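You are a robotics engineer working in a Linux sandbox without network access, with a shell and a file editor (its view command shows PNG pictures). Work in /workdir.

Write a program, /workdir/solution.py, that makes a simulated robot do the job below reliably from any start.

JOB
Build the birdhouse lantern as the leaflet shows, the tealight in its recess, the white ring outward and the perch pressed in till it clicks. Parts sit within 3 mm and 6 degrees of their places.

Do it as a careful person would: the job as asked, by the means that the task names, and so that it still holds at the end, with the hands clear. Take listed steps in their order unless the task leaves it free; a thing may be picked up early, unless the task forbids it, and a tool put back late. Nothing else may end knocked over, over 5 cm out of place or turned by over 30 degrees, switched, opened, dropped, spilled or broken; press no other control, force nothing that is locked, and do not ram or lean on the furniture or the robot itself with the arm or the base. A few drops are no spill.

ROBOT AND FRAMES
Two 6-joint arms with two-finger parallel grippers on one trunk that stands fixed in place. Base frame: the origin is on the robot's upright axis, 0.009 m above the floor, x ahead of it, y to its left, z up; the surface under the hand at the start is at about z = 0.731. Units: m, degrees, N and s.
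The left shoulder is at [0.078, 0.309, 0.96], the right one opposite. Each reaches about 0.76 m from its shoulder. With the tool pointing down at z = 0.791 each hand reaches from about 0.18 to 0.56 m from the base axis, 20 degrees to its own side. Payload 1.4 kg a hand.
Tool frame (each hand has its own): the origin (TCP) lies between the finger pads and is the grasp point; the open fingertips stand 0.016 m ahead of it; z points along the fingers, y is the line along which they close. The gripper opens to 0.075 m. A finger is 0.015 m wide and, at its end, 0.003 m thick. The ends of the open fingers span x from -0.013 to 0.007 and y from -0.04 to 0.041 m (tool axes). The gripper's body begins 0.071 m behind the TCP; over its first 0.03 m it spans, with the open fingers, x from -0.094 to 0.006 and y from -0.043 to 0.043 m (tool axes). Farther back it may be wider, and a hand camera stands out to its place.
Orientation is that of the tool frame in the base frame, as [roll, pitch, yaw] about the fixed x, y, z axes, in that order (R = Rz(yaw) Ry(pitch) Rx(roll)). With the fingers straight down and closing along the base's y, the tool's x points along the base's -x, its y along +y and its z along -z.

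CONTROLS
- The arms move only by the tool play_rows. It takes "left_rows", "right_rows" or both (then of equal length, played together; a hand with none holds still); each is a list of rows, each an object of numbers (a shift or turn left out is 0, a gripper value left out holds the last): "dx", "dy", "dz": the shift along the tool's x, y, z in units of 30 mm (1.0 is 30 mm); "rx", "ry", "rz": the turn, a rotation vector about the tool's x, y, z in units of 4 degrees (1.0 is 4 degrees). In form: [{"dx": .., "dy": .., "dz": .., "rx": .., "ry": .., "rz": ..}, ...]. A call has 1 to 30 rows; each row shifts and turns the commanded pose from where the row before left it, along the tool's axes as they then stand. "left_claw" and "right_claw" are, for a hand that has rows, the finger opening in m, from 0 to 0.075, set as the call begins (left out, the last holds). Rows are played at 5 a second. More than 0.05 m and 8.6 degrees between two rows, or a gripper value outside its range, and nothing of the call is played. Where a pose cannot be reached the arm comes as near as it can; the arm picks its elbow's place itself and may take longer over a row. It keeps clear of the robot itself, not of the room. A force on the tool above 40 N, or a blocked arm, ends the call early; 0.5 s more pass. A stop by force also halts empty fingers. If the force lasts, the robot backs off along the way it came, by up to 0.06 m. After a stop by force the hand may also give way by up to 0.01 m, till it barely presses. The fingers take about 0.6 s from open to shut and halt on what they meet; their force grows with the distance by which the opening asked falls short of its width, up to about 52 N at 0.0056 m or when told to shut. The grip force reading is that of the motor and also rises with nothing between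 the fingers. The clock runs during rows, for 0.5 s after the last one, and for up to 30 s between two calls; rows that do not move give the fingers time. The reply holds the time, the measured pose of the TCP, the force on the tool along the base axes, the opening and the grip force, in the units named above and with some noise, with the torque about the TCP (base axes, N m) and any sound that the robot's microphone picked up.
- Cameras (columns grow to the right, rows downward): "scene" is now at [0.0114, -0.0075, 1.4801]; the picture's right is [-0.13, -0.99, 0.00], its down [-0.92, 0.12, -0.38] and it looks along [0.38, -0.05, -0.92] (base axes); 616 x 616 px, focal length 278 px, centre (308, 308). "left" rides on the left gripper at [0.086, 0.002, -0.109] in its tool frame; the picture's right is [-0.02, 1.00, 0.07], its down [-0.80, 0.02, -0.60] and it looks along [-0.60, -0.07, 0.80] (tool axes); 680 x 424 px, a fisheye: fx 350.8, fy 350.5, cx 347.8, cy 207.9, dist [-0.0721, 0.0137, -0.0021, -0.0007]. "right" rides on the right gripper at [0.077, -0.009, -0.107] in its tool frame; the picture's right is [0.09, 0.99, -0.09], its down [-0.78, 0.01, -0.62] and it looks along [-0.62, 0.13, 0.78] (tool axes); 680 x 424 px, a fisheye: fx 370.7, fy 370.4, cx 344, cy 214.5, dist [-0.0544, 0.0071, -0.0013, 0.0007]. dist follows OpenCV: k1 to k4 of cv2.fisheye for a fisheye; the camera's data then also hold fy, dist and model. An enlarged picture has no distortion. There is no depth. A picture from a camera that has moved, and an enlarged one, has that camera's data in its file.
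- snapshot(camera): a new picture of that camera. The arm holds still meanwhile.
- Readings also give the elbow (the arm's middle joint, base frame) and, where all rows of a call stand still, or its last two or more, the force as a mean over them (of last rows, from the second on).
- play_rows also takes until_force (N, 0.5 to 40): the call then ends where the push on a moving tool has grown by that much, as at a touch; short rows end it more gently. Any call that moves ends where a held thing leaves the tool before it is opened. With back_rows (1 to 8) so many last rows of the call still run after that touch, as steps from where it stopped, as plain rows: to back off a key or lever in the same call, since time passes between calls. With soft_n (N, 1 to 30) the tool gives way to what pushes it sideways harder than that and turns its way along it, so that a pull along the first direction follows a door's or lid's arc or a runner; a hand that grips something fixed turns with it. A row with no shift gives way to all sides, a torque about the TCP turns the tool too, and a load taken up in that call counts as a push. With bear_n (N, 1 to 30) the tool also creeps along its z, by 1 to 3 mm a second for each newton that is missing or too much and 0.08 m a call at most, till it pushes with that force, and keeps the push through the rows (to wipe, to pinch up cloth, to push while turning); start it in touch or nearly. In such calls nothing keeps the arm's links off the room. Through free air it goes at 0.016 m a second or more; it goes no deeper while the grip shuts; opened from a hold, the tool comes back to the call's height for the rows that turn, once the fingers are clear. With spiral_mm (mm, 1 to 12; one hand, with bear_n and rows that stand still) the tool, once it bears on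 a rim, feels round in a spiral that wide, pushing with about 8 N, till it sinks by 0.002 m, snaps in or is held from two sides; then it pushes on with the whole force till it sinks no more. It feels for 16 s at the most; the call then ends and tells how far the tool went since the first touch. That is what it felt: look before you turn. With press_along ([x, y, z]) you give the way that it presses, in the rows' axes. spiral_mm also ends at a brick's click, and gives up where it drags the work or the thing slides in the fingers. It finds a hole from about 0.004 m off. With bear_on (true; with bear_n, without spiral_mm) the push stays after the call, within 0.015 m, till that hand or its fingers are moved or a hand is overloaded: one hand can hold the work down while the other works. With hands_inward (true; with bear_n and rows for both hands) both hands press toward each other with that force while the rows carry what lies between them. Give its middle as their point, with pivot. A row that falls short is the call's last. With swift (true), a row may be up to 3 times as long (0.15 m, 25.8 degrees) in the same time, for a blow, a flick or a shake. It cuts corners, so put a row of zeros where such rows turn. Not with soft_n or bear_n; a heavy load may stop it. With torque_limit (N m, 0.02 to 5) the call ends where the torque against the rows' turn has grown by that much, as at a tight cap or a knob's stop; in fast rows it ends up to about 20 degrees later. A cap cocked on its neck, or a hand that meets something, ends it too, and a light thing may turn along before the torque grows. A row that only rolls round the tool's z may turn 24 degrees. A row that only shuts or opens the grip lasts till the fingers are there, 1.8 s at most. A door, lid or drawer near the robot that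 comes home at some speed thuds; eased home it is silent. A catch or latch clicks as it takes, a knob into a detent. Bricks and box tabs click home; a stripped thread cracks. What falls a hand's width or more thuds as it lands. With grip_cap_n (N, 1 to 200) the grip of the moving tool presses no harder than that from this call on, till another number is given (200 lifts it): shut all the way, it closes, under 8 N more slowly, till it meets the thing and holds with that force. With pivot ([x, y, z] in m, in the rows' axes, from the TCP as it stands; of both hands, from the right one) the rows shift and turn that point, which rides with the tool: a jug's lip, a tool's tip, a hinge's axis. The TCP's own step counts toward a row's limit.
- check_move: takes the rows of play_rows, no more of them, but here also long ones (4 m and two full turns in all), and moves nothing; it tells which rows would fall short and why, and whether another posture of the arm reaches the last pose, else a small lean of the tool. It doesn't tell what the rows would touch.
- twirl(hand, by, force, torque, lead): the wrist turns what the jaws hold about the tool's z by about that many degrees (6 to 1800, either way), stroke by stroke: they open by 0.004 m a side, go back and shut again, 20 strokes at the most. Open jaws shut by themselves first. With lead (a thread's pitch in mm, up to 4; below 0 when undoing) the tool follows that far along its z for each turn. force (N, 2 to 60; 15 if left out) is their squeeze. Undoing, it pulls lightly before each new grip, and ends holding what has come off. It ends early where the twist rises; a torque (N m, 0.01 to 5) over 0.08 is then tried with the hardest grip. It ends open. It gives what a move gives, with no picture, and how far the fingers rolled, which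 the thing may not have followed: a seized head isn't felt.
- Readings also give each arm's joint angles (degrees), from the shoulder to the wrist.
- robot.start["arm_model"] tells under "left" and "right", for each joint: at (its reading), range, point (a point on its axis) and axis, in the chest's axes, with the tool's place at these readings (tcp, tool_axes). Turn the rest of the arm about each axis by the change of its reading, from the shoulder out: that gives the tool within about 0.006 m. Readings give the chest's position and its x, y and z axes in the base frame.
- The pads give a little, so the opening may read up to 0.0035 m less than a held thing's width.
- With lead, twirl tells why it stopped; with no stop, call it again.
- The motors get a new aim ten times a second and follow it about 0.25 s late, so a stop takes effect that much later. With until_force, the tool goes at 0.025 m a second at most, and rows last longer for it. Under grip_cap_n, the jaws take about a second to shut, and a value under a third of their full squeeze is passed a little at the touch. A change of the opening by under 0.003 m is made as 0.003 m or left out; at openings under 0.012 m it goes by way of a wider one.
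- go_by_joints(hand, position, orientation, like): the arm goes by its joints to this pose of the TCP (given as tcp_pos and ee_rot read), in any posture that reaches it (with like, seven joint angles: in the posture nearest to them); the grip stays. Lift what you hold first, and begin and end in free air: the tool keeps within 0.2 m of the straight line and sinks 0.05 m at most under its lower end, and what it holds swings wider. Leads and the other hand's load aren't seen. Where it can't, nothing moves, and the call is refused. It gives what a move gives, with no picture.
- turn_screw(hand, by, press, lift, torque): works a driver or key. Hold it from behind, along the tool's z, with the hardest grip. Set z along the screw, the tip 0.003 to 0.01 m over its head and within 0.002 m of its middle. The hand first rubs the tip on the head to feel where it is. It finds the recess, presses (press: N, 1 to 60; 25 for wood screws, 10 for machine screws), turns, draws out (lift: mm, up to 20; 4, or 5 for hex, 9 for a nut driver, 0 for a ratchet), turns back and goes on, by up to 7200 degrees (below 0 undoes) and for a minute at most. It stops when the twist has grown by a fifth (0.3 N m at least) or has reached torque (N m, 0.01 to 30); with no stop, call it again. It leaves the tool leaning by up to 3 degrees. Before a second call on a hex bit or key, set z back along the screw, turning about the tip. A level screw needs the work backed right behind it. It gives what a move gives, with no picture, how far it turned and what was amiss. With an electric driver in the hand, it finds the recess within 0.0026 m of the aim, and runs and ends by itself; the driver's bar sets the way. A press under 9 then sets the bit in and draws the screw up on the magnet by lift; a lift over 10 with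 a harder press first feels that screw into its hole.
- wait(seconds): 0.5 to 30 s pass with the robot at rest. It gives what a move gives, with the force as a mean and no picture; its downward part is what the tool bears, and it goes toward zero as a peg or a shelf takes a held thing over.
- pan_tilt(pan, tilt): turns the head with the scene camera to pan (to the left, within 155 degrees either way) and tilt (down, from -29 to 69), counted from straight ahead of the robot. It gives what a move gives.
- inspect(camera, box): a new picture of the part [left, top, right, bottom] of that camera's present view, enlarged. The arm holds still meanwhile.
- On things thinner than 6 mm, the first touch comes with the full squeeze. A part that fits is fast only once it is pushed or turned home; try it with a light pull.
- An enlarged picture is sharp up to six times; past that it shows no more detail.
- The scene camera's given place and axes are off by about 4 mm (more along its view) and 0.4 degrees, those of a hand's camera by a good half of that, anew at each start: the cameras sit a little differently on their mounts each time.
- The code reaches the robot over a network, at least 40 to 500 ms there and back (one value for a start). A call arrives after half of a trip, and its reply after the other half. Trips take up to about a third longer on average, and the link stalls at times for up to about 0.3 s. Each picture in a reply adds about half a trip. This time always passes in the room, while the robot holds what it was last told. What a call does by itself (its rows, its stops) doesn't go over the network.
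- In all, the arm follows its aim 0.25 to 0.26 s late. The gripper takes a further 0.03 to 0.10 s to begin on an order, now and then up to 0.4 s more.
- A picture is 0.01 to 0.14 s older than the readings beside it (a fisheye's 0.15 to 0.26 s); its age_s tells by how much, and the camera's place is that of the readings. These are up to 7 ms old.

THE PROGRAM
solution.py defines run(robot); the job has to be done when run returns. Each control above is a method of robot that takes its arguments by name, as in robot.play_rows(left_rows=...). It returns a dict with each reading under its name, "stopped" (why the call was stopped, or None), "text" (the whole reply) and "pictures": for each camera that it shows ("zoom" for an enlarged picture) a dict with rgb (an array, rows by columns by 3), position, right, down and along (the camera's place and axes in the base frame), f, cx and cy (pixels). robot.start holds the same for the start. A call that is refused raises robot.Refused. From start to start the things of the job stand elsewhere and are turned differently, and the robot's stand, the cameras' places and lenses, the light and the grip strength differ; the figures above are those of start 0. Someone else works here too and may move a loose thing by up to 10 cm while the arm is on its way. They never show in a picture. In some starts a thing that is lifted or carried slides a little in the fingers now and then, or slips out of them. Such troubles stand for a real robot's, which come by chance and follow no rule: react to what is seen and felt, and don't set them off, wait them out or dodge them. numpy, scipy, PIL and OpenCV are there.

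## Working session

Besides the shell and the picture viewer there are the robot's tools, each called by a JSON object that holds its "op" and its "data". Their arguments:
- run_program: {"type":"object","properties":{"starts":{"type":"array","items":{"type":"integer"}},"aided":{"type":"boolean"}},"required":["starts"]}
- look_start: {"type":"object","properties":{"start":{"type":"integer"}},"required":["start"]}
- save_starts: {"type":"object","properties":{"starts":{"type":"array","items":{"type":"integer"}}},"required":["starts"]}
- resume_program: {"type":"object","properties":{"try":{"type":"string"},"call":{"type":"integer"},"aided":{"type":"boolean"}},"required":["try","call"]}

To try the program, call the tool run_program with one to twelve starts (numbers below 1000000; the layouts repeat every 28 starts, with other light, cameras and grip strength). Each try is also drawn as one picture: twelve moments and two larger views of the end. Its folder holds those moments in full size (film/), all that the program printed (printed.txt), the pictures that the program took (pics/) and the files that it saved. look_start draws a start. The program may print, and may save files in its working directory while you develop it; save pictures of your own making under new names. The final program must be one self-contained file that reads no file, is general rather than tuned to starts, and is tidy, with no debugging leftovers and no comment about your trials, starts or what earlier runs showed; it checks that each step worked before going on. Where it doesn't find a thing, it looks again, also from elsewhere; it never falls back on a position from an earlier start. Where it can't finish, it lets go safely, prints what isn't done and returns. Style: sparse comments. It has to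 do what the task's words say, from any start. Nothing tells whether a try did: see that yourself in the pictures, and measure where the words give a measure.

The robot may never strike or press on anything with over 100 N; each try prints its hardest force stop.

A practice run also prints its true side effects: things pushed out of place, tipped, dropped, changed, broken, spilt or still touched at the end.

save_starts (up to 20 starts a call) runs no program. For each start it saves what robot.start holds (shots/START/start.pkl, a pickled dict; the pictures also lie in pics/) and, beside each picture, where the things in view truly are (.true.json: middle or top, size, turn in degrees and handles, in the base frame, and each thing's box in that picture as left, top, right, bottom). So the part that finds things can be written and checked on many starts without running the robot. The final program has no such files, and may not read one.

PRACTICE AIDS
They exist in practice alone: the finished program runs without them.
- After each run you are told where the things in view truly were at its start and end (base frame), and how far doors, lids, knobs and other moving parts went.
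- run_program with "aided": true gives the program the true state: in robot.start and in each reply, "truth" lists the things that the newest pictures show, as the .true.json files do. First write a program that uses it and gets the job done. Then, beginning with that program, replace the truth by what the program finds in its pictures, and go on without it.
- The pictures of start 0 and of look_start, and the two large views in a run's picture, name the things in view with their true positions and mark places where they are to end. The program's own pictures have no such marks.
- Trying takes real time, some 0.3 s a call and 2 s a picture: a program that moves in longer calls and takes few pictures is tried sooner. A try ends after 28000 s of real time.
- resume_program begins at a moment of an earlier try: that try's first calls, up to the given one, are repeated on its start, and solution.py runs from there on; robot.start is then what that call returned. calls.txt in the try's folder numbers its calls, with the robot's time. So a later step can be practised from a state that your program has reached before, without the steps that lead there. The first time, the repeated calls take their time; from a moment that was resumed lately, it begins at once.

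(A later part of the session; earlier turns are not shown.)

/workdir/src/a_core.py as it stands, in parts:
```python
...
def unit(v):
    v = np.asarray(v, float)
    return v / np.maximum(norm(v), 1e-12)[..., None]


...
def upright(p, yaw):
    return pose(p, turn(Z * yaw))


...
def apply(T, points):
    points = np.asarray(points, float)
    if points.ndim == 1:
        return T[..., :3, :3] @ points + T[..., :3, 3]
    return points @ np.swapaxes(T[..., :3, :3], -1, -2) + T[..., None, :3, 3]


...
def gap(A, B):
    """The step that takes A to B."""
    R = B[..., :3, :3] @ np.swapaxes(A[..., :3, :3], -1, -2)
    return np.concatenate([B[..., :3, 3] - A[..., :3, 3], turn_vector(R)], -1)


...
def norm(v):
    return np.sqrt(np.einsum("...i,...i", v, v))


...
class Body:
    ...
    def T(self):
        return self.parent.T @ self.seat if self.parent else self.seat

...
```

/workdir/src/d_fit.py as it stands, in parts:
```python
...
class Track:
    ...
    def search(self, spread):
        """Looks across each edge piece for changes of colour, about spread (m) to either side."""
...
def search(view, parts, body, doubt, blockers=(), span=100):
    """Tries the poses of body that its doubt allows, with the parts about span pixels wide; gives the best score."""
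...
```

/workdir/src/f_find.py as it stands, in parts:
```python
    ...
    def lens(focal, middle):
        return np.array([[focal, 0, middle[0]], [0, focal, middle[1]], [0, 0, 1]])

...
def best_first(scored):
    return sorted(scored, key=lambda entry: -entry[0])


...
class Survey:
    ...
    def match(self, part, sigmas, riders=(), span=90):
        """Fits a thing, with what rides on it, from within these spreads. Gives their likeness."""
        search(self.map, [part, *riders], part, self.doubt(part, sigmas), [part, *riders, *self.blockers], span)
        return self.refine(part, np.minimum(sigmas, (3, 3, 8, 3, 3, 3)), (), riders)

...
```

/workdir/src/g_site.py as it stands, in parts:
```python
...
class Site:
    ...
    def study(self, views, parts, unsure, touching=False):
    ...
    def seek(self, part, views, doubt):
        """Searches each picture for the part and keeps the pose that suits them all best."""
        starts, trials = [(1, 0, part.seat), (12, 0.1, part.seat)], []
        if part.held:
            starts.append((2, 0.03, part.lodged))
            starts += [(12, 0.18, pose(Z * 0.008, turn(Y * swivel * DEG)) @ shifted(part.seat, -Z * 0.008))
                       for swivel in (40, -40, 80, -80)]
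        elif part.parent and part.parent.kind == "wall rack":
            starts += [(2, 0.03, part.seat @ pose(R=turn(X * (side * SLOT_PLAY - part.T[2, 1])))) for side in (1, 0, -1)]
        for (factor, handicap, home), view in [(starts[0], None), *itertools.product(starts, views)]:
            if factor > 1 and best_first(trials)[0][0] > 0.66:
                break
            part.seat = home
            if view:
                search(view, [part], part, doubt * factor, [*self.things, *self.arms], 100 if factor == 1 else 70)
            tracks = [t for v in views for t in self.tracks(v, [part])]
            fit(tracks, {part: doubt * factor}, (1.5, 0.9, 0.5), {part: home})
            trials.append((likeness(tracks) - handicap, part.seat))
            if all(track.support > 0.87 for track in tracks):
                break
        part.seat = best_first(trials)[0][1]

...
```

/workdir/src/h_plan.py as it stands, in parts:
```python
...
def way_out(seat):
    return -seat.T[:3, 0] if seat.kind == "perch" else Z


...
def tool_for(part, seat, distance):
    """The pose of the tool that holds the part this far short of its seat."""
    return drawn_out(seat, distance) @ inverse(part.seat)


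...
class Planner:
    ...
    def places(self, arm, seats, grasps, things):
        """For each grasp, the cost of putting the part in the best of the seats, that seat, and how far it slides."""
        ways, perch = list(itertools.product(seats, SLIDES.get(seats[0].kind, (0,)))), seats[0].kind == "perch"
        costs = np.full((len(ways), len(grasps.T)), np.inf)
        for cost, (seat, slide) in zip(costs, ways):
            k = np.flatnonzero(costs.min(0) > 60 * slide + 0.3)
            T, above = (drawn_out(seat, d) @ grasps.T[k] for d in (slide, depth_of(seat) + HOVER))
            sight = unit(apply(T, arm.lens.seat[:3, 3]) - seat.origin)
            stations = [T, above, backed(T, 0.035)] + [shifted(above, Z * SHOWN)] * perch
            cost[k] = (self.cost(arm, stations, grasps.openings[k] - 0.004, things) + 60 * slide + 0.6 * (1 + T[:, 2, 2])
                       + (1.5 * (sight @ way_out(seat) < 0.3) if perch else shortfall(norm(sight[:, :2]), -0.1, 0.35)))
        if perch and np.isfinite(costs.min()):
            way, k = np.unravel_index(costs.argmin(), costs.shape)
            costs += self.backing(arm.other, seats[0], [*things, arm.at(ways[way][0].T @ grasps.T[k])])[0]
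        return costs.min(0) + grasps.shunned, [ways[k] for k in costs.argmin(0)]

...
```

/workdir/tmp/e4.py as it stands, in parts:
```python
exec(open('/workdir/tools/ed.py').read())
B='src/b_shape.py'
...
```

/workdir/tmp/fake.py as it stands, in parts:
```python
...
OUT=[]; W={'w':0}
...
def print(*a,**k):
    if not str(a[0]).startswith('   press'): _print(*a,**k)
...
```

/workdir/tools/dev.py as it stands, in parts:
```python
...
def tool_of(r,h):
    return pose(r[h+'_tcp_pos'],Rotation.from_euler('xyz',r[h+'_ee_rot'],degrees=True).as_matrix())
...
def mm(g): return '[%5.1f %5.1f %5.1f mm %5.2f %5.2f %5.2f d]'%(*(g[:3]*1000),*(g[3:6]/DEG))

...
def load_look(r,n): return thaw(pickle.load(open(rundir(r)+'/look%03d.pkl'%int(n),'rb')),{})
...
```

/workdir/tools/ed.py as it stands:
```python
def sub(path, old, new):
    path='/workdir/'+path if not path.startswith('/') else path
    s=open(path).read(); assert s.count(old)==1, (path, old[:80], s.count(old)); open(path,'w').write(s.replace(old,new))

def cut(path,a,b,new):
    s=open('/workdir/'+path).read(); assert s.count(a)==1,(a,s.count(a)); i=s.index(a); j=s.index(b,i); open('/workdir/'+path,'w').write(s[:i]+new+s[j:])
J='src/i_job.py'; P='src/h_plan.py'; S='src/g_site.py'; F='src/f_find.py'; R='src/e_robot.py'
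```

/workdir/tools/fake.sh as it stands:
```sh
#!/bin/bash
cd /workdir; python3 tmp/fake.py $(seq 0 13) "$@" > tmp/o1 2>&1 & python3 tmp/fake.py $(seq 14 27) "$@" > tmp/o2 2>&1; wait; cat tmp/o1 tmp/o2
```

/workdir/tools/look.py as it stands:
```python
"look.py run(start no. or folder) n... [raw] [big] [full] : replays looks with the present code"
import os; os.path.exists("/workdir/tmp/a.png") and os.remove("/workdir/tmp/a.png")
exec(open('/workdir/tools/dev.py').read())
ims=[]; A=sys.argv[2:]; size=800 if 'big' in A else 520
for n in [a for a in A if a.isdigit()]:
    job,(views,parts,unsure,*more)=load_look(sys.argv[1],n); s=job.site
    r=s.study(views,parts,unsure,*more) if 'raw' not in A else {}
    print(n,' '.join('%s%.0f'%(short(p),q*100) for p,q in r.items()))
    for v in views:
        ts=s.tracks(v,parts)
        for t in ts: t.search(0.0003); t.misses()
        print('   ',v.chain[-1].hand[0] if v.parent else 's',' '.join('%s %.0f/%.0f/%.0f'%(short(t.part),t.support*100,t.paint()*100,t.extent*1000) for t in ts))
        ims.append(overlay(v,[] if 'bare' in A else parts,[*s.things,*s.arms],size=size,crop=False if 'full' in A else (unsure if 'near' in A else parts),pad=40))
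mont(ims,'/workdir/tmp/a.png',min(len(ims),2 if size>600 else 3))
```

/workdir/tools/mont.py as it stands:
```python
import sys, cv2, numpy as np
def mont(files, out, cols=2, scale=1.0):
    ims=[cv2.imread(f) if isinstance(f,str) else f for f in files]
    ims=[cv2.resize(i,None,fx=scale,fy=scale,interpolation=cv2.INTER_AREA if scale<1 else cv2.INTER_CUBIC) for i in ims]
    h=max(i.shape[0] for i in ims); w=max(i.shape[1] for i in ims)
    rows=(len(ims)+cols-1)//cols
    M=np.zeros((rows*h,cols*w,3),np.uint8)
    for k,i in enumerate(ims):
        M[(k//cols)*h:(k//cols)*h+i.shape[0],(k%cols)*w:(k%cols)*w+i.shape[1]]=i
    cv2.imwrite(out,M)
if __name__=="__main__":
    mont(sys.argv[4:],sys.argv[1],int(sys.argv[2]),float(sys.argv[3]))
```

```bash
cd /workdir && grep -n '"perch"\|"bird"' src/c_kit.py src/f_find.py src/d_fit.py | cut -c1-220; python3 - <<'E'
exec(open('tools/ed.py').read())
sub(S,'''        for (factor, handicap, home), view in [(starts[0], None), *itertools.product(starts, views)]:
            if factor > 1 and best_first(trials)[0][0] > 0.66:
''','''        if part.kind in ("perch", "bird") and part.home is None:
            starts.append((6, 0.08, part.seat @ upright((part.shape.low + part.shape.high) * X * part.scale, np.pi)))
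        for (factor, handicap, home), view in [(starts[0], None), *itertools.product(starts, views)]:
            if factor > 1 and best_first(trials)[0][0] > (0.75 if part.kind == "perch" else 0.66):
''')
E
grep -n "def upright" -A4 src/a_core.py; time python3 tools/look.py 068_start389 122 124 139 141 143 144 146 near
```

```text
src/c_kit.py:60:    "perch": Shape([rod(5.45, 12, 0, 6.3), rod(3.6, 12, 6.3, 7.3), rod(16.3, 6, -3.5, -0.55, "red"), rod(15.2, 6, -4.1, 0, "red"),
src/c_kit.py:64:    "bird": Shape([board(BIRD, "blue", 6.3), board(WING, None, 6.6), board([(20, 36), (26.3, 38.2), (20, 40.6)], None, 2.5),
src/f_find.py:6:PATCHES = {"floor": ("brown", 0.12), "roof": ("red", 0.12), "bird": ("blue", 0.022), "perch": ("red", 0.015),
src/f_find.py:11:         "post": [*FLAT, (0, 0, 0), (180, 0, 0)], "bird": [(0, 0, 0), *FLAT], "perch": [(0, 0, 0)]} | dict.fromkeys(WALLS, FLAT[:1])
src/f_find.py:372:        for kind in ("roof", "bird", "perch", "tealight"):
52:def upright(p, yaw):
53-    return pose(p, turn(Z * yaw))
54-
55-
56-def inverse(T):
122 per90
    r per 93/97/323
124 per*85
    r per* 96/84/298
139 per73
    r per 82/85/282
141 per*81
    r per* 84/97/185
143 per94
    s per 96/100/261
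    r per 97/99/272
144 per94
    s per 96/100/240
    r per 97/86/285
146 per*87
    r per* 97/85/279
real	0m2.768s
user	0m2.582s
sys	0m0.137s
```

```bash
cd /workdir && cat tools/dev.py | head -40; ls runs | tail -40 | tr '\n' ' '; cat tmp/fake.py
```

```text
import os
os.environ['OPENBLAS_NUM_THREADS']='1'
import sys,glob,pickle,json,os,time
sys.path.insert(0,'/workdir/tools')
from mont import mont
for _f in sorted(glob.glob('/workdir/src/*.py')): exec(compile(open(_f).read(),_f,'exec'))
np.set_printoptions(precision=4,suppress=True,linewidth=200)
def tool_of(r,h):
    return pose(r[h+'_tcp_pos'],Rotation.from_euler('xyz',r[h+'_ee_rot'],degrees=True).as_matrix())
def loadpic(path):
    d=json.load(open(path.replace('.png','.json'))); d['rgb']=cv2.imread(path)[:,:,::-1].copy(); return d
def rectify(view,T,xr,yr,ppm=5,scale=1.0,grid=10):
    "plane z=0 of T; ranges in nominal mm"
    xs=np.arange(xr[0],xr[1],1/ppm); ys=np.arange(yr[1],yr[0],-1/ppm)
    A,B=np.meshgrid(xs,ys); P=np.stack([A,B,0*A],-1)*scale/1000
    uv=view.project(P@T[:3,:3].T+T[:3,3]).astype('f4')
    im=cv2.remap(view.rgb[:,:,::-1].copy(),uv,None,cv2.INTER_CUBIC); ov=im.copy()
    if grid:
        for x in range(int(np.ceil(xr[0]/grid))*grid,int(xr[1]),grid):
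            u=int((x-xr[0])*ppm); cv2.line(ov,(u,0),(u,9999),(255,0,0),1); cv2.putText(ov,str(x),(u+1,12),0,0.4,(255,0,0),1); cv2.putText(im,str(x),(u+1,12),0,0.4,(255,0,0),1)
        for y in range(int(np.ceil(yr[0]/grid))*grid,int(yr[1]),grid):
            v=int((yr[1]-y)*ppm); cv2.line(ov,(0,v),(9999,v),(255,0,0),1); cv2.putText(ov,str(y),(1,v-2),0,0.4,(255,0,0),1); cv2.putText(im,str(y),(1,v-2),0,0.4,(255,0,0),1)
    return cv2.addWeighted(im,0.7,ov,0.3,0)
def overlay(view,parts,blockers=(),zoom=2,crop=False,pad=20,size=None,col=(255,0,255)):
    im=view.rgb[:,:,::-1]; lo=np.zeros(2,int)
    if crop:
        uv=view.project(np.concatenate([p.corners for p in (parts if crop is True else crop)]))
        lo=np.clip(uv.min(0)-pad,0,view.size-8).astype(int); hi=np.maximum(np.clip(uv.max(0)+pad,0,view.size).astype(int),lo+8); im=im[lo[1]:hi[1],lo[0]:hi[0]]
    if size: zoom=size/max(im.shape[:2])
    im=cv2.resize(np.ascontiguousarray(im),None,fx=zoom,fy=zoom,interpolation=cv2.INTER_CUBIC)
    for p in parts:
        t=Track(view,p,list(parts)+list(blockers))
        if not len(t.edges): continue
        uv,half,n=t.image_edges()
        for a,h in zip(uv,half):
            q=[tuple(int(v) for v in np.round(((a+sg*0.5*h-lo+0.5)*zoom-0.5)*16)) for sg in (1,-1)]
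            cv2.line(im,q[0],q[1],col,1,cv2.LINE_AA,4)
    return im
def mm(g): return '[%5.1f %5.1f %5.1f mm %5.2f %5.2f %5.2f d]'%(*(g[:3]*1000),*(g[3:6]/DEG))

060_start74 060_start82 061_start71 062_start202 062_start206 062_start207 062_start211 062_start213 062_start214 062_start217 063_start211 063_start213 063_start230 063_start239 063_start242 063_start245 063_start248 064_start242 065_start258 065_start267 065_start270 065_start273 065_start276 065_start295 065_start298 066_start314 066_start319 066_start323 066_start325 066_start326 066_start329 066_start332 067_start323 068_start323 068_start368 068_start369 068_start375 068_start381 068_start389 068_start390 "kinematic stand-in: fake.py [starts] [from=kind]"
exec(open('/workdir/tools/dev.py').read())
OUT=[]; W={'w':0}
class Fake:
    Refused=ZeroDivisionError
    def __init__(s,n):
        s.start=pickle.load(open(f'/workdir/shots/{n}/start.pkl','rb')); s.T={h:tool_of(s.start,h) for h in HANDS}; s.o={h:.075 for h in HANDS}; s.t=0
    def play_rows(s,**k):
        r={'stopped':None,'text':'heard: snap'}
        for h in HANDS:
            for row in k.get(h+'_rows',()):
                v=np.array(list(row.values())); assert norm(v[:3])*.03<=.05 and norm(v[3:])*4<=8.6,v
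                s.T[h]=s.T[h]@pose(v[:3]*.03,turn(v[3:]*4*DEG)); s.t+=.2
                if joint_room(h,s.T[h])<-2*DEG and OUT[-1:]!=['LIMIT']: OUT.append('LIMIT')
            if h+'_claw' in k: s.o[h]=k[h+'_claw'] or (W['w'] or (s.o[h] if W['job'].site.arms[HANDS.index(h)].load else 0))
            r|={h+'_tcp_pos':s.T[h][:3,3],h+'_ee_rot':Rotation.from_matrix(s.T[h][:3,:3]).as_euler('xyz',degrees=True),h+'_grip_width':s.o[h],h+'_wrist_force':[0,0,0],h+'_wrist_torque':[0,0,0]}
        return r
def make_job(s):
    job=W['job']=Job(Fake(s)); P,sc,z0=truth_parts(s); site=job.site; site.parts=list(P.values()); site.scale=sc; site.level=z0; job.floor=P['floor']
    for k,p in P.items():
        if p.kind=='post': p.ride(P['post rack'])
        if p.kind in WALLS: p.ride(P['wall rack'])
    f=f'/workdir/tmp/leaf{s}.pkl'
    if not os.path.exists(f): pickle.dump([(l.seat,l.scale) for l in find_leaflets(site.head,z0)],open(f,'wb'))
    site.leaflets=[Part('leaflet',*a) for a in pickle.load(open(f,'rb'))]
    if os.path.exists(f:=f'/workdir/tmp/clut{s}.pkl'): site.clutter=[object.__new__(Clutter)]; site.clutter[0].__dict__=pickle.load(open(f,'rb'))|{'parent':None}
    site.first_places={p:p.at(p.T) for p in site.parts if not p.parent}
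    return job
def text(p):
    G=p.grasps.T[p.holds]; pit=lambda T:round(np.degrees(np.arctan2(-T[2,0],-T[2,2])))
    return '%s:%s%s%.1f(%d,%d%s%s)'%(p.part.kind[:2],p.arm.hand[0],'>'*len(p.meetings)+'_'*(not p.seat.parent),p.cost,pit(p.part.T@G[0]),pit(p.seat.T@G[-1]),(' sk%d/%d'%tuple(np.round(p.skew/DEG)) if p.skew.any() else '')+' EDGE'*int(p.part.kind in WALLS and p.grasps.widths[p.holds].max()>.01),' sl%d'%(p.slide*1000) if p.slide else '')
Site.look=lambda s,parts,*a,**k:{p:1.0 for p in parts}
def pre(s,arm,part,grasps,k,*a): W['w']=grasps.widths[k]
wrap_method(Job,'clasp',pre,lambda *a:W.update(w=0))
wrap_method(Job,'fetch',lambda s,p:OUT.append(text(p) if p.cost>1.5 or 'all' in sys.argv else p.part.kind[0]))
Site.recheck=lambda *a:None
wrap_method(Job,'drag',lambda s,arm,root,T,shift,f:OUT.append('DRAG(%s %d %d dip%.0f tilt%.0f head%.0f at %s)'%(root.kind[:3],*(shift[:2]*1000),np.arcsin(-T[2,2])/DEG,np.arcsin(T[2,1])/DEG,np.arctan2(T[1,2],T[0,2])/DEG,((apply(T,Z*FINGERTIP)-root.middle)*1000).round())))
wrap_method(Job,'shove',lambda s,p:OUT.append('SHOVE(%s by %s %s%.1f: %.0f %.0f %.0f)'%(p.seat.kind[:4],p.part.kind[:3],p.arm.hand[0],p.cost,*((g:=gap(s.site.first_places[p.part.chain[-1]].T,p.seat.T))[:2]*1000),g[5]/DEG)))
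SAFE=[]
wrap_method(Planner,'safety',None,lambda s,r,*a:SAFE.append(r))
wrap_method(Planner,'route',lambda *a:SAFE.clear(),lambda s,r,c,arm,T:max(SAFE)<0 and OUT.append('tight%s%.0f'%(arm.hand[0],max(SAFE)*1000)))
_print=print
def print(*a,**k):
    if not str(a[0]).startswith('   press'): _print(*a,**k)
def teleport(job,kind):
    if kind=='entrance wall' and not job.front: job.front=min((1,-1),key=job.rehearse)
    part=([p for p in job.loose(kind) if isinstance(p.parent,Arm)] or job.loose(kind))[0]; seat=job.free_seats(kind)[0][0]
    part.parent,part.seat,part.home=seat.parent,seat.seat,seat.seat
    for a in job.site.arms: a.load=None
def reset(job):
    for a in job.site.arms:
        a.aim=job.site.robot.T[a.hand]=tool_at(a.hand, np.array([82 * SIDE[a.hand], -20, 18, -20, 0, 0]) * DEG); a.note(job.site.robot.play_rows())
if __name__=='__main__':
  only=[a for a in sys.argv[1:] if not a.isdigit() and a!='all']
  for s in [int(a) for a in sys.argv[1:] if a.isdigit()] or range(28):
    job=make_job(s); OUT.clear(); t=time.time(); reset(job); job.order[3:5] = sorted(ORDER[3:5], key=lambda kind: -max(job.planner.strain(*job.site.all_of(kind)), 16))
    while job.undone() and len(OUT)<40:
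        kind=job.undone()[0]
        if only and kind[:3] not in only: teleport(job,kind); continue
        try: job.step(kind)
        except Trouble as e:
            OUT.append('<<%s>>'%str(e).upper()); teleport(job,kind); reset(job); job.planner.flops.clear()
    print(s,*OUT,*['ASTRAY' for r in job.site.parts if 'rack' in r.kind and job.planner.astray(r)],'%.0fs'%(time.time()-t),flush=True)
```

```bash
cd /workdir && cat > tmp/flips.py <<'E'
exec(open('/workdir/tools/dev.py').read())
import re
n=0
for run in sorted(glob.glob('/workdir/runs/06[2-8]_*')):
    name=os.path.basename(run)
    if not os.path.exists(run+'/log.txt'): continue
    for l in open(run+'/log.txt'):
        m=re.match(r' L(\d+) ',l)
        if not m: continue
        for k,kind in (('per','perch'),('bir','bird')):
            q=re.search(k+r'\*?(\d+)',l)
            if q and re.search(k+r'\*?\[',l) and int(q[1])<80:
                job,(views,parts,unsure,*more)=load_look(name,m[1]); s=job.site
                p=[p for p in unsure if p.kind==kind]
                if not p or p[0].home is not None: continue
                p=p[0]; T=p.T; r=s.study(views,parts,unsure,*more); n+=1
                flip=T[:3,0]@p.T[:3,0]<0
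                if flip or abs(r.get(p,0)*100-int(q[1]))>6: print(name,m[1],kind,q[1],'->%.0f'%(r.get(p,0)*100),'FLIP'*int(flip),flush=True)
print(n)
E
time python3 tmp/flips.py
```

```text
062_start202 132 bird 68 ->79 
062_start207 133 bird 53 ->60 
062_start217 113 perch 73 ->83 
063_start242 119 bird 68 ->76 
063_start245 138 bird 71 ->78 
063_start245 143 bird 79 ->86 
064_start242 4 bird 78 ->93 
064_start242 7 bird 74 ->84 
064_start242 8 bird 72 ->83 
064_start242 9 bird 70 ->80 
064_start242 10 bird 61 ->73 
065_start267 124 bird 74 ->81 
065_start267 126 bird 62 ->70 
065_start267 129 bird 73 ->81 
065_start267 142 bird 75 ->81 
065_start270 127 bird 58 ->64 
065_start270 130 bird 30 ->67 
065_start270 131 bird 58 ->66 
065_start270 132 bird 41 ->62 
065_start270 133 bird 46 ->64 
065_start270 135 bird 57 ->63 
065_start270 136 bird 42 ->65 
065_start270 137 bird 59 ->66 
065_start273 123 bird 67 ->74 
065_start273 127 bird 67 ->74 
065_start273 128 bird 68 ->74 
065_start276 131 bird 65 ->72 
065_start276 134 bird 64 ->70 
065_start298 126 bird 67 ->76 
068_start389 139 perch 44 ->73 FLIP
068_start389 141 perch 64 ->81 FLIP
068_start389 142 perch 64 ->90 FLIP
068_start389 143 perch 49 ->94 FLIP
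068_start389 144 perch 54 ->94 FLIP
068_start389 146 perch 42 ->87 FLIP
068_start389 147 perch 66 ->92 FLIP
068_start389 173 perch 63 ->94 FLIP
126
real	1m0.551s
user	1m0.023s
sys	0m0.484s
```

```bash
cd /workdir && python3 - <<'E'
s=open('tmp/fake.py').read()
if 'BLIND' not in s:
    s=s.replace("Site.recheck=lambda *a:None\n","Site.recheck=lambda *a:None\nwrap_method(Job,'press',lambda s,arm,seat:OUT.append('%s%.2f'%('BLIND' if (b:=unit(apply(tool_for(arm.load,seat,0),arm.lens.seat[:3,3])-seat.origin)@way_out(seat))<0.3 else 'seen',b)))\n")
    open('tmp/fake.py','w').write(s)
E
time tools/fake.sh per all | cut -c1-200 | tee tmp/per_old.txt
```

```text
0 DRAG(per 0 -30 dip64 tilt25 head70 at [ 6. 16. -6.]) pe:r_4.3(0,0) pe:r2.9(40,40) seen0.97 72s
1 pe:l_4.6(0,0) pe:r3.1(40,40) seen0.97 19s
2 pe:r_7.8(0,0) pe:l4.4(40,40) seen0.97 16s
3 <<THERE IS NO WAY TO TAKE THE PERCH TO ITS PLACE>> 7s
4 pe:r2.7(40,40) seen0.97 9s
5 pe:r_6.7(20,20) pe:l3.1(0,0) BLIND-0.39 23s
6 pe:r_4.5(0,0) pe:l2.9(40,40) seen0.97 18s
7 pe:l_9.0(20,20) pe:r5.3(10,10) BLIND-0.54 18s
8 pe:l3.9(40,40) seen0.97 9s
9 pe:r3.4(40,40) seen0.97 7s
10 pe:r_8.9(20,20) pe:l5.4(10,10) BLIND-0.57 16s
11 pe:r_6.3(0,0) pe:l4.6(40,40) seen0.97 16s
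12 pe:r_8.4(20,20) pe:l4.9(10,10) BLIND-0.59 21s
13 pe:l_6.6(20,20) pe:l2.8(40,40) seen0.97 18s
14 pe:r3.2(-10,-10) BLIND-0.26 11s
Traceback (most recent call last):
  File "/workdir/tmp/fake.py", line 60, in <module>
    if only and kind[:3] not in only: teleport(job,kind); continue
                                      ~~~~~~~~^^^^^^^^^^
  File "/workdir/tmp/fake.py", line 47, in teleport
    if kind=='entrance wall' and not job.front: job.front=min((1,-1),key=job.rehearse)
                                                          ~~~^^^^^^^^^^^^^^^^^^^^^^^^^
  File "/workdir/src/i_job.py", line 79, in rehearse
    plan = self.next_plan(kind)
  File "/workdir/src/i_job.py", line 69, in next_plan
    table = self.planner.plans([p for p in loose if p.held] or [p for p in loose if not p.lost] or loose, free)
  File "/workdir/src/h_plan.py", line 377, in plans
    grasps, arms = Grasps(parts[0], self.flops), self.site.arms
                          ~~~~~^^^
IndexError: list index out of range
real	4m29.086s
user	4m34.627s
sys	0m5.609s
```

```bash
cd /workdir && sed -i "s/if kind=='entrance wall' and not job.front/if kind in WALLS[1:] and not job.front/" tmp/fake.py && python3 - <<'E'
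exec(open('tools/ed.py').read())
sub(P,"(1.5 * (sight @ way_out(seat) < 0.3) if perch","(6 * (sight @ way_out(seat) < 0.3) if perch")
E
time tools/fake.sh ent gab per all | cut -c1-330 | tee tmp/per_new.txt
```

```text
Still running in the background as job /tmp/bash_jobs.1000/a3e3137ce3ca (pid 1898).
```

```bash
cd /workdir && cat tmp/o1 tmp/o2 | cut -c1-330
```

```text
0 en:r3.1(0,0 sk5/0) ga:r0.0(20,20) DRAG(per 0 -30 dip64 tilt25 head70 at [ 6. 16. -6.]) pe:r_4.3(0,0) pe:r2.9(40,40) seen0.97 76s
1 en:l2.5(-40,-40 sk0/6) ga:r1.1(30,30 sk0/6) pe:l_4.6(0,0) pe:r3.1(40,40) seen0.97 28s
2 en:r13.0(60,60 sk-25/6) ga:r3.2(70,70 sk0/6 sl10) pe:r_7.8(0,0) pe:l4.4(40,40) seen0.97 218s
3 SHOVE(floo by low l0.0: 0 40 -22) en:l5.1(40,40 sk10/6) ga:r0.3(60,60) pe:r_6.7(-10,-10) pe:l4.3(40,40) seen0.97 142s
4 en:r1.5(10,10 sk0/6) ga:r1.3(30,30 sk0/6) pe:r2.7(40,40) seen0.97 16s
5 en:l>>8.6(60,30 sk0/6) ga:r4.1(60,60 sk-10/6) pe:r_11.2(20,20) pe:l7.6(0,0) BLIND-0.39 179s
6 en:r0.0(20,20) ga:r0.1(30,30) pe:r_4.5(0,0) pe:l2.9(40,40) seen0.97 24s
7 SHOVE(floo by low l0.0: 0 0 -22) en:r0.2(40,40) ga:r0.3(50,50) pe:l3.6(40,40) seen0.97 90s
8 en:r2.0(30,30) ga:r0.1(30,30) pe:l3.9(40,40) seen0.97 17s
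9 en:l0.0(20,20) ga:l0.1(30,30) pe:r3.4(40,40) seen0.97 12s
10 SHOVE(floo by low l0.0: -28 28 -22) en:r7.6(60,60 sk-20/6) ga:r4.6(70,70 sk0/6) pe:r_5.4(20,20) pe:l3.4(40,40) seen0.97 307s
14 en:r>4.7(50,60) ga:r0.3(60,60) pe:r_5.1(0,0) pe:r3.4(40,40) seen0.98 31s
15 SHOVE(wall by ent r2.0: -17 10 0) ga:l>16.8(70,50 sk-25/6) SHOVE(wall by ent r3.1: -20 35 -21) en:r1.4(50,50) pe:l4.0(40,40) seen0.97 114s
16 en:r4.7(50,50 sk-5/6) ga:r1.2(60,60 sk0/6) pe:r_6.2(0,0) pe:l4.4(40,40) seen0.97 22s
17 en:r0.0(10,10) ga:r0.0(10,10) pe:r_4.2(0,0) pe:r2.6(40,40) seen0.97 26s
18 SHOVE(floo by low r0.0: -28 28 22) en:l9.7(60,60 sk-25/-6) ga:l1.9(40,40 sk0/-6) pe:r2.6(40,40) seen0.97 106s
19 en:r4.3(0,0 sk5/6) ga:r0.1(30,30) pe:r3.0(40,40) seen0.97 19s
20 en:r4.9(20,20 sk5/6) ga:r3.1(50,50 sk5/6) pe:r_4.7(20,20) pe:r2.8(40,40) seen0.97 24s
21 en:r0.1(30,30) ga:r0.1(40,40) pe:r_5.1(-10,-10) pe:l3.0(40,40) seen0.97 20s
22 SHOVE(wall by ent l5.8: -35 20 10) en:l1.2(60,60) ga:r4.4(50,50 sk10/6) DRAG(per -173 -46 dip52 tilt32 head46 at [35.  8. -3.]) pe:r_5.6(20,20) pe:r2.8(40,40) seen0.97 109s
23 en:r0.6(30,30) ga:r0.3(40,40) pe:l3.6(40,40) seen0.97 18s
24 en:r0.6(-10,-10) ga:r3.9(60,60) pe:r_5.0(20,20) pe:r3.1(40,40) seen0.97 23s
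25 en:r0.4(20,20) ga:r0.1(40,40) pe:r_4.4(0,0) pe:l3.1(40,40) seen0.97 16s
26 SHOVE(floo by low l0.0: 0 -80 -22) en:r2.9(10,10 sk0/6) ga:r0.8(20,20 sk0/6) pe:r8.0(0,0) BLIND-0.44 tightl-6 172s
27 en:r5.3(0,0 sk5/6) ga:r0.5(40,40) pe:r_4.1(0,0) pe:r2.7(40,40) seen0.97 27s
```

```bash
cd /workdir; cat tmp/press.py
```

```text
exec(open('/workdir/tools/dev.py').read())
import re
for d in sorted(glob.glob('runs/'+(sys.argv[1] if sys.argv[1:] else '06[0-8]')+'_start*')):
    L=open(d+'/log.txt').read().split('\n'); out=[]; on=False; first=None
    for i,l in enumerate(L):
        if l.startswith('PLAN'): on=' perch ' in l and 'RELAY' not in l
        if not on: continue
        if l.startswith('   miss'):
            m=re.match(r' L(\d+) c\d+ (\w+)',L[i-1]); v=[float(x) for x in re.findall(r'-?[\d.]+',l)]
            if not m or v[2]>12: continue
            first=first or int(m[1])
            out.append(('|' if 's' in m[2] else '')+'%.1f,%.1f,%.1f'%tuple(v[:3])+('/%d'%v[-1] if 's' not in m[2] else ''))
        elif 'snap' in l: out.append('SNAP')
        elif l.startswith('Setback') and out: out.append('FAIL'); break
    if first:
        job,_=load_look(d[5:],first); p,=job.site.all_of('perch'); seat=job.seats('perch')[0][0]; w=way_out(seat); a=p.parent
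        print(d[14:],'s%.1f y%.1f'%(unit(a.lens.origin-seat.origin)@w,abs(a.T[2,1])),' '.join(o for o in out if o[0]!='|').replace('-0.0','0').replace('0.','.'))
```

```bash
cd /workdir && python3 tmp/press.py "06[2-8]" 2>&1 | cut -c1-260; grep -l "spiral" exp/*.py old/*/*.py 2>/dev/null | head; grep -n "def lead_for" -A8 src/a_core.py; cat tmp/o1 | tail -3 | cut -c1-250
```

```text
202 s-0.4 y0.9 1.7,-3.0,.1/2 .1,-.2,-5.4/2 .2,-.9,-4.8/5 -.5,-.7,-5.7/10 SNAP
206 s1.0 y0.0 .5,.8,-4.2/4 .9,-.2,-6.0/10 .4,-1.0,-5.9/14 SNAP
207 s1.0 y0.9 .2,2.3,-1.7/4 -1.0,1.4,-7.0/5 -.4,1.5,-6.9/8 -.4,.6,-7.1/14 SNAP
214 s1.0 y0.0 -.3,-.3,-2.5/3 0,.4,-6.9/7 .3,-.3,-7.7/9 SNAP
217 s1.0 y0.0 .5,1.1,-4.2/4 .5,1.2,-5.2/9 SNAP
211 s1.0 y0.0 -.3,1.5,-5.0/4 .4,1.1,-5.8/1 .4,-1.3,-5.6/17 SNAP
213 s1.0 y0.0 -1.6,-.7,-2.3/3 -.2,1.0,-6.5/4 .5,-.1,-5.9/7 SNAP
239 s1.0 y0.0 2.7,3.2,-5.7/2 1.1,1.3,-6.1/8 SNAP
242 s1.0 y0.0 .2,1.1,-4.4/3 .8,1.7,-6.4/9 .6,-.5,-7.2/9 SNAP
245 s1.0 y0.0 -.1,1.2,-4.4/4 .2,.8,-6.3/4 .0,-1.2,-6.2/10 SNAP
248 s1.0 y0.0 .7,1.8,-4.2/3 -.7,2.4,-6.9/7 SNAP
267 s1.0 y0.0 .1,-.1,-5.0/3 .0,-.2,-5.8/3 .3,-.5,-5.7/14 SNAP
270 s1.0 y0.0 .6,1.3,-2.4/2 .6,2.4,-7.7/4 .1,.4,-7.5/10 -.5,-1.9,-8.8/13 SNAP
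273 s1.0 y0.0 1.9,2.0,-2.6/4 .4,.8,-5.5/11 -.1,-2.6,-5.6/16 SNAP
276 s1.0 y0.0 -.1,.8,-1.4/2 .5,.4,-3.9/3 0,.6,-4.8/6 .8,-.5,-4.6/15 1.0,-4.5,-5.3/16 1.3,-5.6,-6.6/22 SNAP
295 s1.0 y0.0 .1,1.1,-5.5/4 -1.4,1.7,-6.8/8 -.1,.0,-6.9/18 SNAP
298 s1.0 y0.0 -.5,.6,-5.9/2 -2.0,2.8,-9.6/1 -.9,1.0,-13.7/11 .5,.0,-16.7/19 2.1,.7,-19.9/20 3.6,.4,-22.7/26 SNAP
314 s-0.3 y0.9 -1.0,-1.8,-.4/2 .6,-2.6,.1/4 -3.1,-1.2,-.2/2 .4,-3.5,.6/2 -1.3,.7,-2.7/2 -1.1,.2,-6.2/4 SNAP
319 s1.0 y0.0 -.3,-.5,-4.8/6 -.3,.3,-5.2/4 -.2,-1.0,-5.0/16 -.3,-3.6,-5.6/24 -1.0,-8.7,-6.1/35 FAIL
323 s1.0 y0.0 .5,.8,-3.6/4 1.2,1.1,-7.4/8 SNAP
325 s1.0 y0.0 0,.1,-4.6/2 -.8,.9,-5.3/3 -.3,-.1,-6.1/9 SNAP
326 s1.0 y0.0 -.9,1.0,-1.5/0 -.3,.8,-6.9/2 .3,1.6,-7.7/5 SNAP
329 s1.0 y0.0 -.1,.6,-4.2/3 .9,1.0,-5.0/9 -.1,-.3,-5.0/14 SNAP
332 s1.0 y0.0 .3,.5,-4.5/3 0,1.4,-7.1/8 .2,-.2,-7.6/14 SNAP
368 s1.0 y0.0 -1.1,.0,-2.7/1 .0,.9,-6.6/4 SNAP
369 s-0.3 y0.9 1.5,-2.0,-.4/4 .3,-4.2,.0/3 -.1,-2.7,.9/-2 1.0,-2.3,.4/5 -.2,-2.0,.6/4 .6,-3.8,.5/5 1.6,.2,-.9/3 -1.9,-1.1,.1/4 .5,-2.2,.6/5 .1,.3,-5.4/3 .7,1.3,-5.7/6 .5,0,-6.5/10 .5,-.2,-6.1/14 SNAP
375 s1.0 y0.0 .5,.6,-3.7/4 2.4,1.4,-6.0/4 .8,-.1,-5.6/9 SNAP
381 s1.0 y0.0 -.4,-.4,-4.9/2 -.5,1.5,-6.4/3 SNAP
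389 s-0.3 y0.9 -.1,-1.4,-.8/4 -1.5,-2.4,-.2/4 .4,-3.7,-1.5/3 -.4,-2.4,-2.9/4 .2,-3.5,-2.2/7 -.3,-3.6,-1.8/11 -1.1,-2.8,-2.2/17 -.3,-3.1,-2.5/23 1.1,-4.5,-2.2/29 FAIL
205:def lead_for(hand, T, force):
206-    """The step by which the command has to lead the tool at T for it to push with that force."""
207-    moves = joint_moves(hand, T)
208-    return (moves[:, :3] @ force / JOINT_STIFFNESS) @ moves
209-
210-
211-def joint_room(hand, T):
212-    """How far the poses T are inside the arm's range, as an angle; below 0 where out of reach."""
213-    q, slack = joints_of(hand, T)
8 en:r2.0(30,30) ga:r0.1(30,30) pe:l3.9(40,40) seen0.97 17s
9 en:l0.0(20,20) ga:l0.1(30,30) pe:r3.4(40,40) seen0.97 12s
10 SHOVE(floo by low l0.0: -28 28 -22) en:r7.6(60,60 sk-20/6) ga:r4.6(70,70 sk0/6) pe:r_5.4(20,20) pe:l3.4(40,40) seen0.97 307s
```

```bash
cd /workdir && cat tmp/peck.py; python3 tmp/peck.py 068_start389 756 792 2>&1 | cut -c1-200
```

```text
exec(open('/workdir/tools/dev.py').read())
import re
d=sys.argv[1]; tr=pickle.load(open(f'runs/{d}/trace.pkl','rb')); C={int(m[1]):(int(m[2]),m[3]) for l in open(f'runs/{d}/log.txt') if (m:=re.match(r' L(\d+) c(\d+) (\w*)',l))}
for n in range(int(sys.argv[2]),int(sys.argv[3])+1):
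    job,a=load_look(d,n); s=job.site; arm,=[x for x in s.arms if x.load]; p=arm.load
    s.reckon_=s.reckon; s.study(*a)
    seat=min((x for g in job.seats(p.kind) for x in g),key=lambda x:norm(gap(x.T,p.T))); job.aim_for(seat); w=way_out(seat); F=np.column_stack([np.cross(Z,w),Z,w]) if p.kind=='perch' else seat.T[:3,:3]
    miss=lambda:'%.1f,%.1f,%.1f'%tuple(((apply(p.T,tips_of(p))-apply(seat.T,tips_of(p))).mean(0)-w*depth_of(seat))@F*1000)
    if n==int(sys.argv[2]):
        pts,axes=joint_axes(arm.hand,arm.read); tip=apply(p.T,tips_of(p)).mean(0)
        print('q',(joints_of(arm.hand,arm.read)[0]/DEG).round(),'levers mm',((np.cross(apply(arm.read,HAND_MASS_AT)-pts,-Z)*axes).sum(1)*1000).round()[3:],'tip per deg',(np.cross(axes,tip-pts)@F*DEG*1000).round(1)[3:].tolist())
    out=['L%d %s [%s]'%(n,C[n][1],miss())]
    for c in range(C[n][0]+1,C[n+1][0]):
        if c in tr: arm.note(tr[c]); out.append(miss())
    print(*out)
Traceback (most recent call last):
  File "/workdir/tmp/peck.py", line 5, in <module>
    job,a=load_look(d,n); s=job.site; arm,=[x for x in s.arms if x.load]; p=arm.load
          ~~~~~~~~~^^^^^
  File "<string>", line 98, in load_look
FileNotFoundError: [Errno 2] No such file or directory: '/workdir/runs/068_start389/look756.pkl'
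```

```bash
cd /workdir && python3 tmp/peck.py 068_start389 127 132 2>&1 | cut -c1-200; for r in 068_start369 066_start314 062_start202; do n=$(awk '/PLAN.*perch/&&!/RELAY/{f=1} f&&/^ L.* lr /{print substr($1,2); exit}' runs/$r/log.txt); echo $r $n; python3 tmp/peck.py $r $((n-1)) $((n+7)) | cut -c1-200; done
```

```text
q [   4.   53.   10. -111.   37.  -63.] levers mm [ 79. -29.  12.] tip per deg [[-1.7, -1.6, -1.7], [-0.5, 2.0, -2.7], [-0.9, -1.4, -0.1]]
L127 slr [-0.0,-0.9,3.5] 0.5,0.2,2.6 0.2,0.5,0.7 -0.0,0.6,0.9 1.3,1.6,3.2 -0.2,0.2,2.1 -0.7,-0.6,0.6 1.1,-0.9,-4.5
L128 lr [-0.2,-1.4,-0.8] 0.9,0.8,0.8 -0.6,-0.1,4.5
L129 slr [-0.4,0.7,1.0] 0.1,0.3,2.3 0.7,0.3,2.8 0.6,-0.2,1.5 -1.5,-1.8,-0.8 -0.3,1.4,1.6 0.1,1.4,1.5 -0.3,-1.0,-4.9
L130 lr [-1.5,-2.5,-0.2] 1.1,1.9,2.4 -0.6,-0.2,4.0 0.1,0.5,4.5
L131 slr [0.1,0.2,3.9] 0.6,0.7,2.8 0.4,0.2,1.4 0.8,-2.2,-4.9
L132 lr [0.4,-3.8,-1.4] 1.3,-2.2,-4.3
068_start369 101
q [ 16.  51.   4. -85.  55. -37.] levers mm [ 39. -45.  12.] tip per deg [[-1.0, -0.2, -2.7], [0.7, 2.6, -1.8], [-0.7, -1.2, 0.1]]
L100 slr [-0.3,-0.8,4.5] -0.6,-0.4,0.3 0.9,0.8,2.0 0.7,0.8,1.7 -0.5,-0.0,3.2 -0.9,0.1,1.9 -0.2,0.3,1.0 0.4,-0.8,-3.6
L101 lr [1.5,-2.0,-0.4] 2.3,0.3,2.2 0.1,-0.2,4.9
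L102 slr [0.0,0.7,3.5] -0.9,-1.0,0.4 -0.7,-0.8,0.8 -0.3,-0.2,1.3 -0.4,1.1,0.9 -0.2,1.1,0.8 -0.3,1.6,2.8 0.5,-2.0,-3.6
L103 lr [0.4,-4.2,0.0] 1.1,-0.4,1.8 0.5,-0.6,5.7 -0.7,-0.9,4.0 0.3,0.8,5.6
L104 slr [-0.6,0.5,3.9] -0.7,0.3,2.1 -0.0,0.2,0.3 0.1,0.9,1.5 0.1,0.9,1.5 0.1,0.9,1.5 -0.5,-0.3,2.5 -1.2,-0.7,-4.0
L105 lr [0.0,-2.8,1.0] 0.4,-0.1,2.0 0.0,-2.1,2.7 1.2,0.9,5.1 0.7,0.8,5.2
L106 slr [-0.9,-0.1,2.7] -0.6,0.3,2.1 -0.4,0.8,2.9 -0.1,0.2,0.3 -0.3,1.6,2.4 0.6,1.7,1.7 -0.3,1.2,0.8 0.1,-0.7,-4.6
L107 lr [1.0,-2.4,0.4] 1.1,0.8,1.6 -0.5,-0.9,2.9 0.5,0.2,5.5 -0.1,-1.1,4.1
L108 slr [-1.1,-1.0,2.2] -0.0,2.6,4.3 0.2,1.7,1.1 0.1,2.5,2.1 0.0,2.5,1.2 -0.5,1.8,1.0 -1.3,1.7,1.7 -1.0,0.2,-4.2
066_start314 105
q [   4.   44.   30. -126.   30.  -68.] levers mm [ 88. -24.  12.] tip per deg [[-2.0, -2.3, -1.5], [-0.5, 1.6, -2.8], [-0.7, -1.1, 0.1]]
L104 slr [-0.8,-0.6,6.4] 0.5,0.6,1.7 0.5,0.6,1.7 -1.3,-0.2,1.1 0.8,1.0,2.4 1.0,1.2,2.7 -0.2,-0.7,0.5 -0.2,-1.6,-3.0
L105 lr [-1.2,-1.8,-0.5] -0.5,0.4,2.3 -0.3,-0.8,3.4 -1.3,-1.0,4.5 0.0,0.2,4.1
L106 slr [0.6,0.1,2.4] 1.2,1.6,3.6 1.7,1.9,2.3 -1.0,-0.1,1.4 0.3,0.5,1.6 -0.2,-0.3,-4.6
L107 lr [0.5,-2.5,0.2] 1.0,0.1,1.3 -0.2,-0.5,5.1
L108 slr [-0.9,-0.5,0.9] 0.9,1.6,1.9 0.4,1.0,1.5 -1.1,-1.2,-4.4
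L109 lr [-3.0,-1.2,-0.2] -1.9,0.3,2.4 -0.7,-0.8,2.9 -0.4,-1.5,4.9 0.3,0.9,6.2
L110 slr [1.5,1.1,6.2] 0.2,0.3,1.7 -0.3,-0.9,-4.4
L111 lr [0.5,-3.5,0.5] 2.1,1.1,2.1 -0.2,0.4,4.0 -0.8,-0.6,3.9 0.4,0.3,5.6
L112 slr [-0.5,0.1,1.8] 0.6,2.9,2.5 -0.1,2.3,2.4 -0.0,1.3,0.3 0.6,2.0,1.4 0.4,1.4,0.8 -0.4,1.1,1.5 -0.6,0.9,-5.3
062_start202 112
q [   4.   45.   30. -127.   30.  -69.] levers mm [ 89. -24.  12.] tip per deg [[-2.0, -2.2, -1.4], [-0.5, 1.6, -2.8], [-0.7, -1.2, 0.1]]
L111 slr [-0.2,-1.4,5.8] -0.2,-2.6,1.5 0.6,-2.2,1.2 1.5,1.8,2.4 0.4,1.6,3.6 -1.0,-0.2,0.6 0.2,-0.9,1.3 1.3,-0.7,-3.4
L112 lr [1.8,-3.0,0.1] 3.0,0.5,3.5 -0.2,-0.8,3.9 -1.2,0.4,5.6 -0.4,0.5,4.5
L113 slr [-2.0,0.2,3.4] -0.1,0.2,2.1 1.0,0.1,2.5 -0.7,-1.2,0.7 -0.6,-0.3,0.7 -0.8,-0.3,0.8 0.9,1.4,2.1 0.4,-0.1,-6.0
L114 lr [0.1,-0.2,-5.5] -0.4,0.3,-7.5 0.1,0.2,-8.9
L115 lr [0.2,-0.9,-4.8] -0.8,0.3,-8.3 -0.9,0.0,-10.1 -0.7,-0.5,-11.4
L116 lr [-0.8,-0.8,-5.9] 0.1,-1.0,-11.6 0.5,-0.6,-13.3 0.5,-0.2,-14.5 3.5,-1.0,-9.5 3.5,-1.0,-9.6 3.5,-1.2,-10.2 -17.1,27.1,-11.1Traceback (most recent call last):
  File "/workdir/tmp/peck.py", line 5, in <module>
    job,a=load_look(d,n); s=job.site; arm,=[x for x in s.arms if x.load]; p=arm.load
                                      ^^^^
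ValueError: not enough values to unpack (expected 1, got 0)
```

```bash
cd /workdir && cat > tmp/idle2.py <<'E'
exec(open('/workdir/tools/dev.py').read())
tr=pickle.load(open('runs/068_start389/trace.pkl','rb')); prev=None
for c in sorted(tr):
    if 884<c<1000:
        r=tr[c]; T=tool_of(r,'left')
        if prev is not None and (norm(gap(prev,T)[:3])>0.0003 or r['stopped']): print(c,'STOP' if r['stopped'] else '    ',mm(gap(prev,T)),'aim-read',mm(gap(T,r['left_aim'])),np.round(r['left_wrist_force']))
        prev=T
E
python3 tmp/idle2.py; sed -n '900,910p' runs/068_start389/calls.txt | cut -c1-260
```

```text
886      [47.4 -309.8 -108.2 | -28.6 48.7 53.7] aim-read [-46.4 308.7 109.4 | 28.3 -49.1 -53.6] [-1.  0.  2.]
890      [15.2 -16.0 0.2 | -0.0 0.0 0.1] aim-read [-15.0 15.8 -1.6 | 0.1 0.1 0.1] [-2.  2.  2.]
891      [-1.4 0.3 -3.2 | 0.3 0.8 0.1] aim-read [0.3 0.2 -0.1 | 0.1 -0.3 0.3] [-1.  0.  0.]
903 STOP [-0.4 0.7 -1.0 | 0.1 0.3 -0.1] aim-read [-0.6 0.3 -0.9 | 0.2 -0.2 0.5] [ 0. -1.  0.]
919 STOP [-2.3 1.6 -3.1 | 0.5 0.8 -0.0] aim-read [1.8 -1.4 2.3 | -0.4 -1.0 0.5] [-1. -1.  1.]
933      [-0.3 0.2 -0.5 | 0.1 0.2 -0.0] aim-read [2.1 -1.6 2.8 | -0.5 -1.2 0.5] [-0.  0.  0.]
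937 STOP [-0.7 0.7 -1.2 | 0.3 0.3 0.1] aim-read [2.8 -2.2 3.9 | -0.7 -1.5 0.4] [-1. -0. -0.]
955 STOP [-1.4 1.1 -2.1 | 0.4 0.6 -0.0] aim-read [4.3 -3.4 6.1 | -1.1 -2.1 0.4] [-0.  0. -0.]
970 STOP [-1.6 1.0 -2.3 | 0.4 0.6 0.1] aim-read [6.1 -4.4 8.6 | -1.5 -2.8 0.4] [-1.  1.  0.]
987      [-1.5 1.1 -1.9 | 0.4 0.4 0.1] aim-read [7.7 -5.6 10.6 | -1.9 -3.2 0.5] [-0.  1.  1.]
900 1162.4 s play_rows
901 1163.5 s play_rows
902 1164.6 s play_rows
903 1166.5 s play_rows
904 1169.2 s play_rows
905 1170.5 s play_rows
906 1170.7 s inspect
907 1171.0 s inspect
908 1172.8 s play_rows
909 1173.9 s play_rows
910 1174.1 s inspect
```

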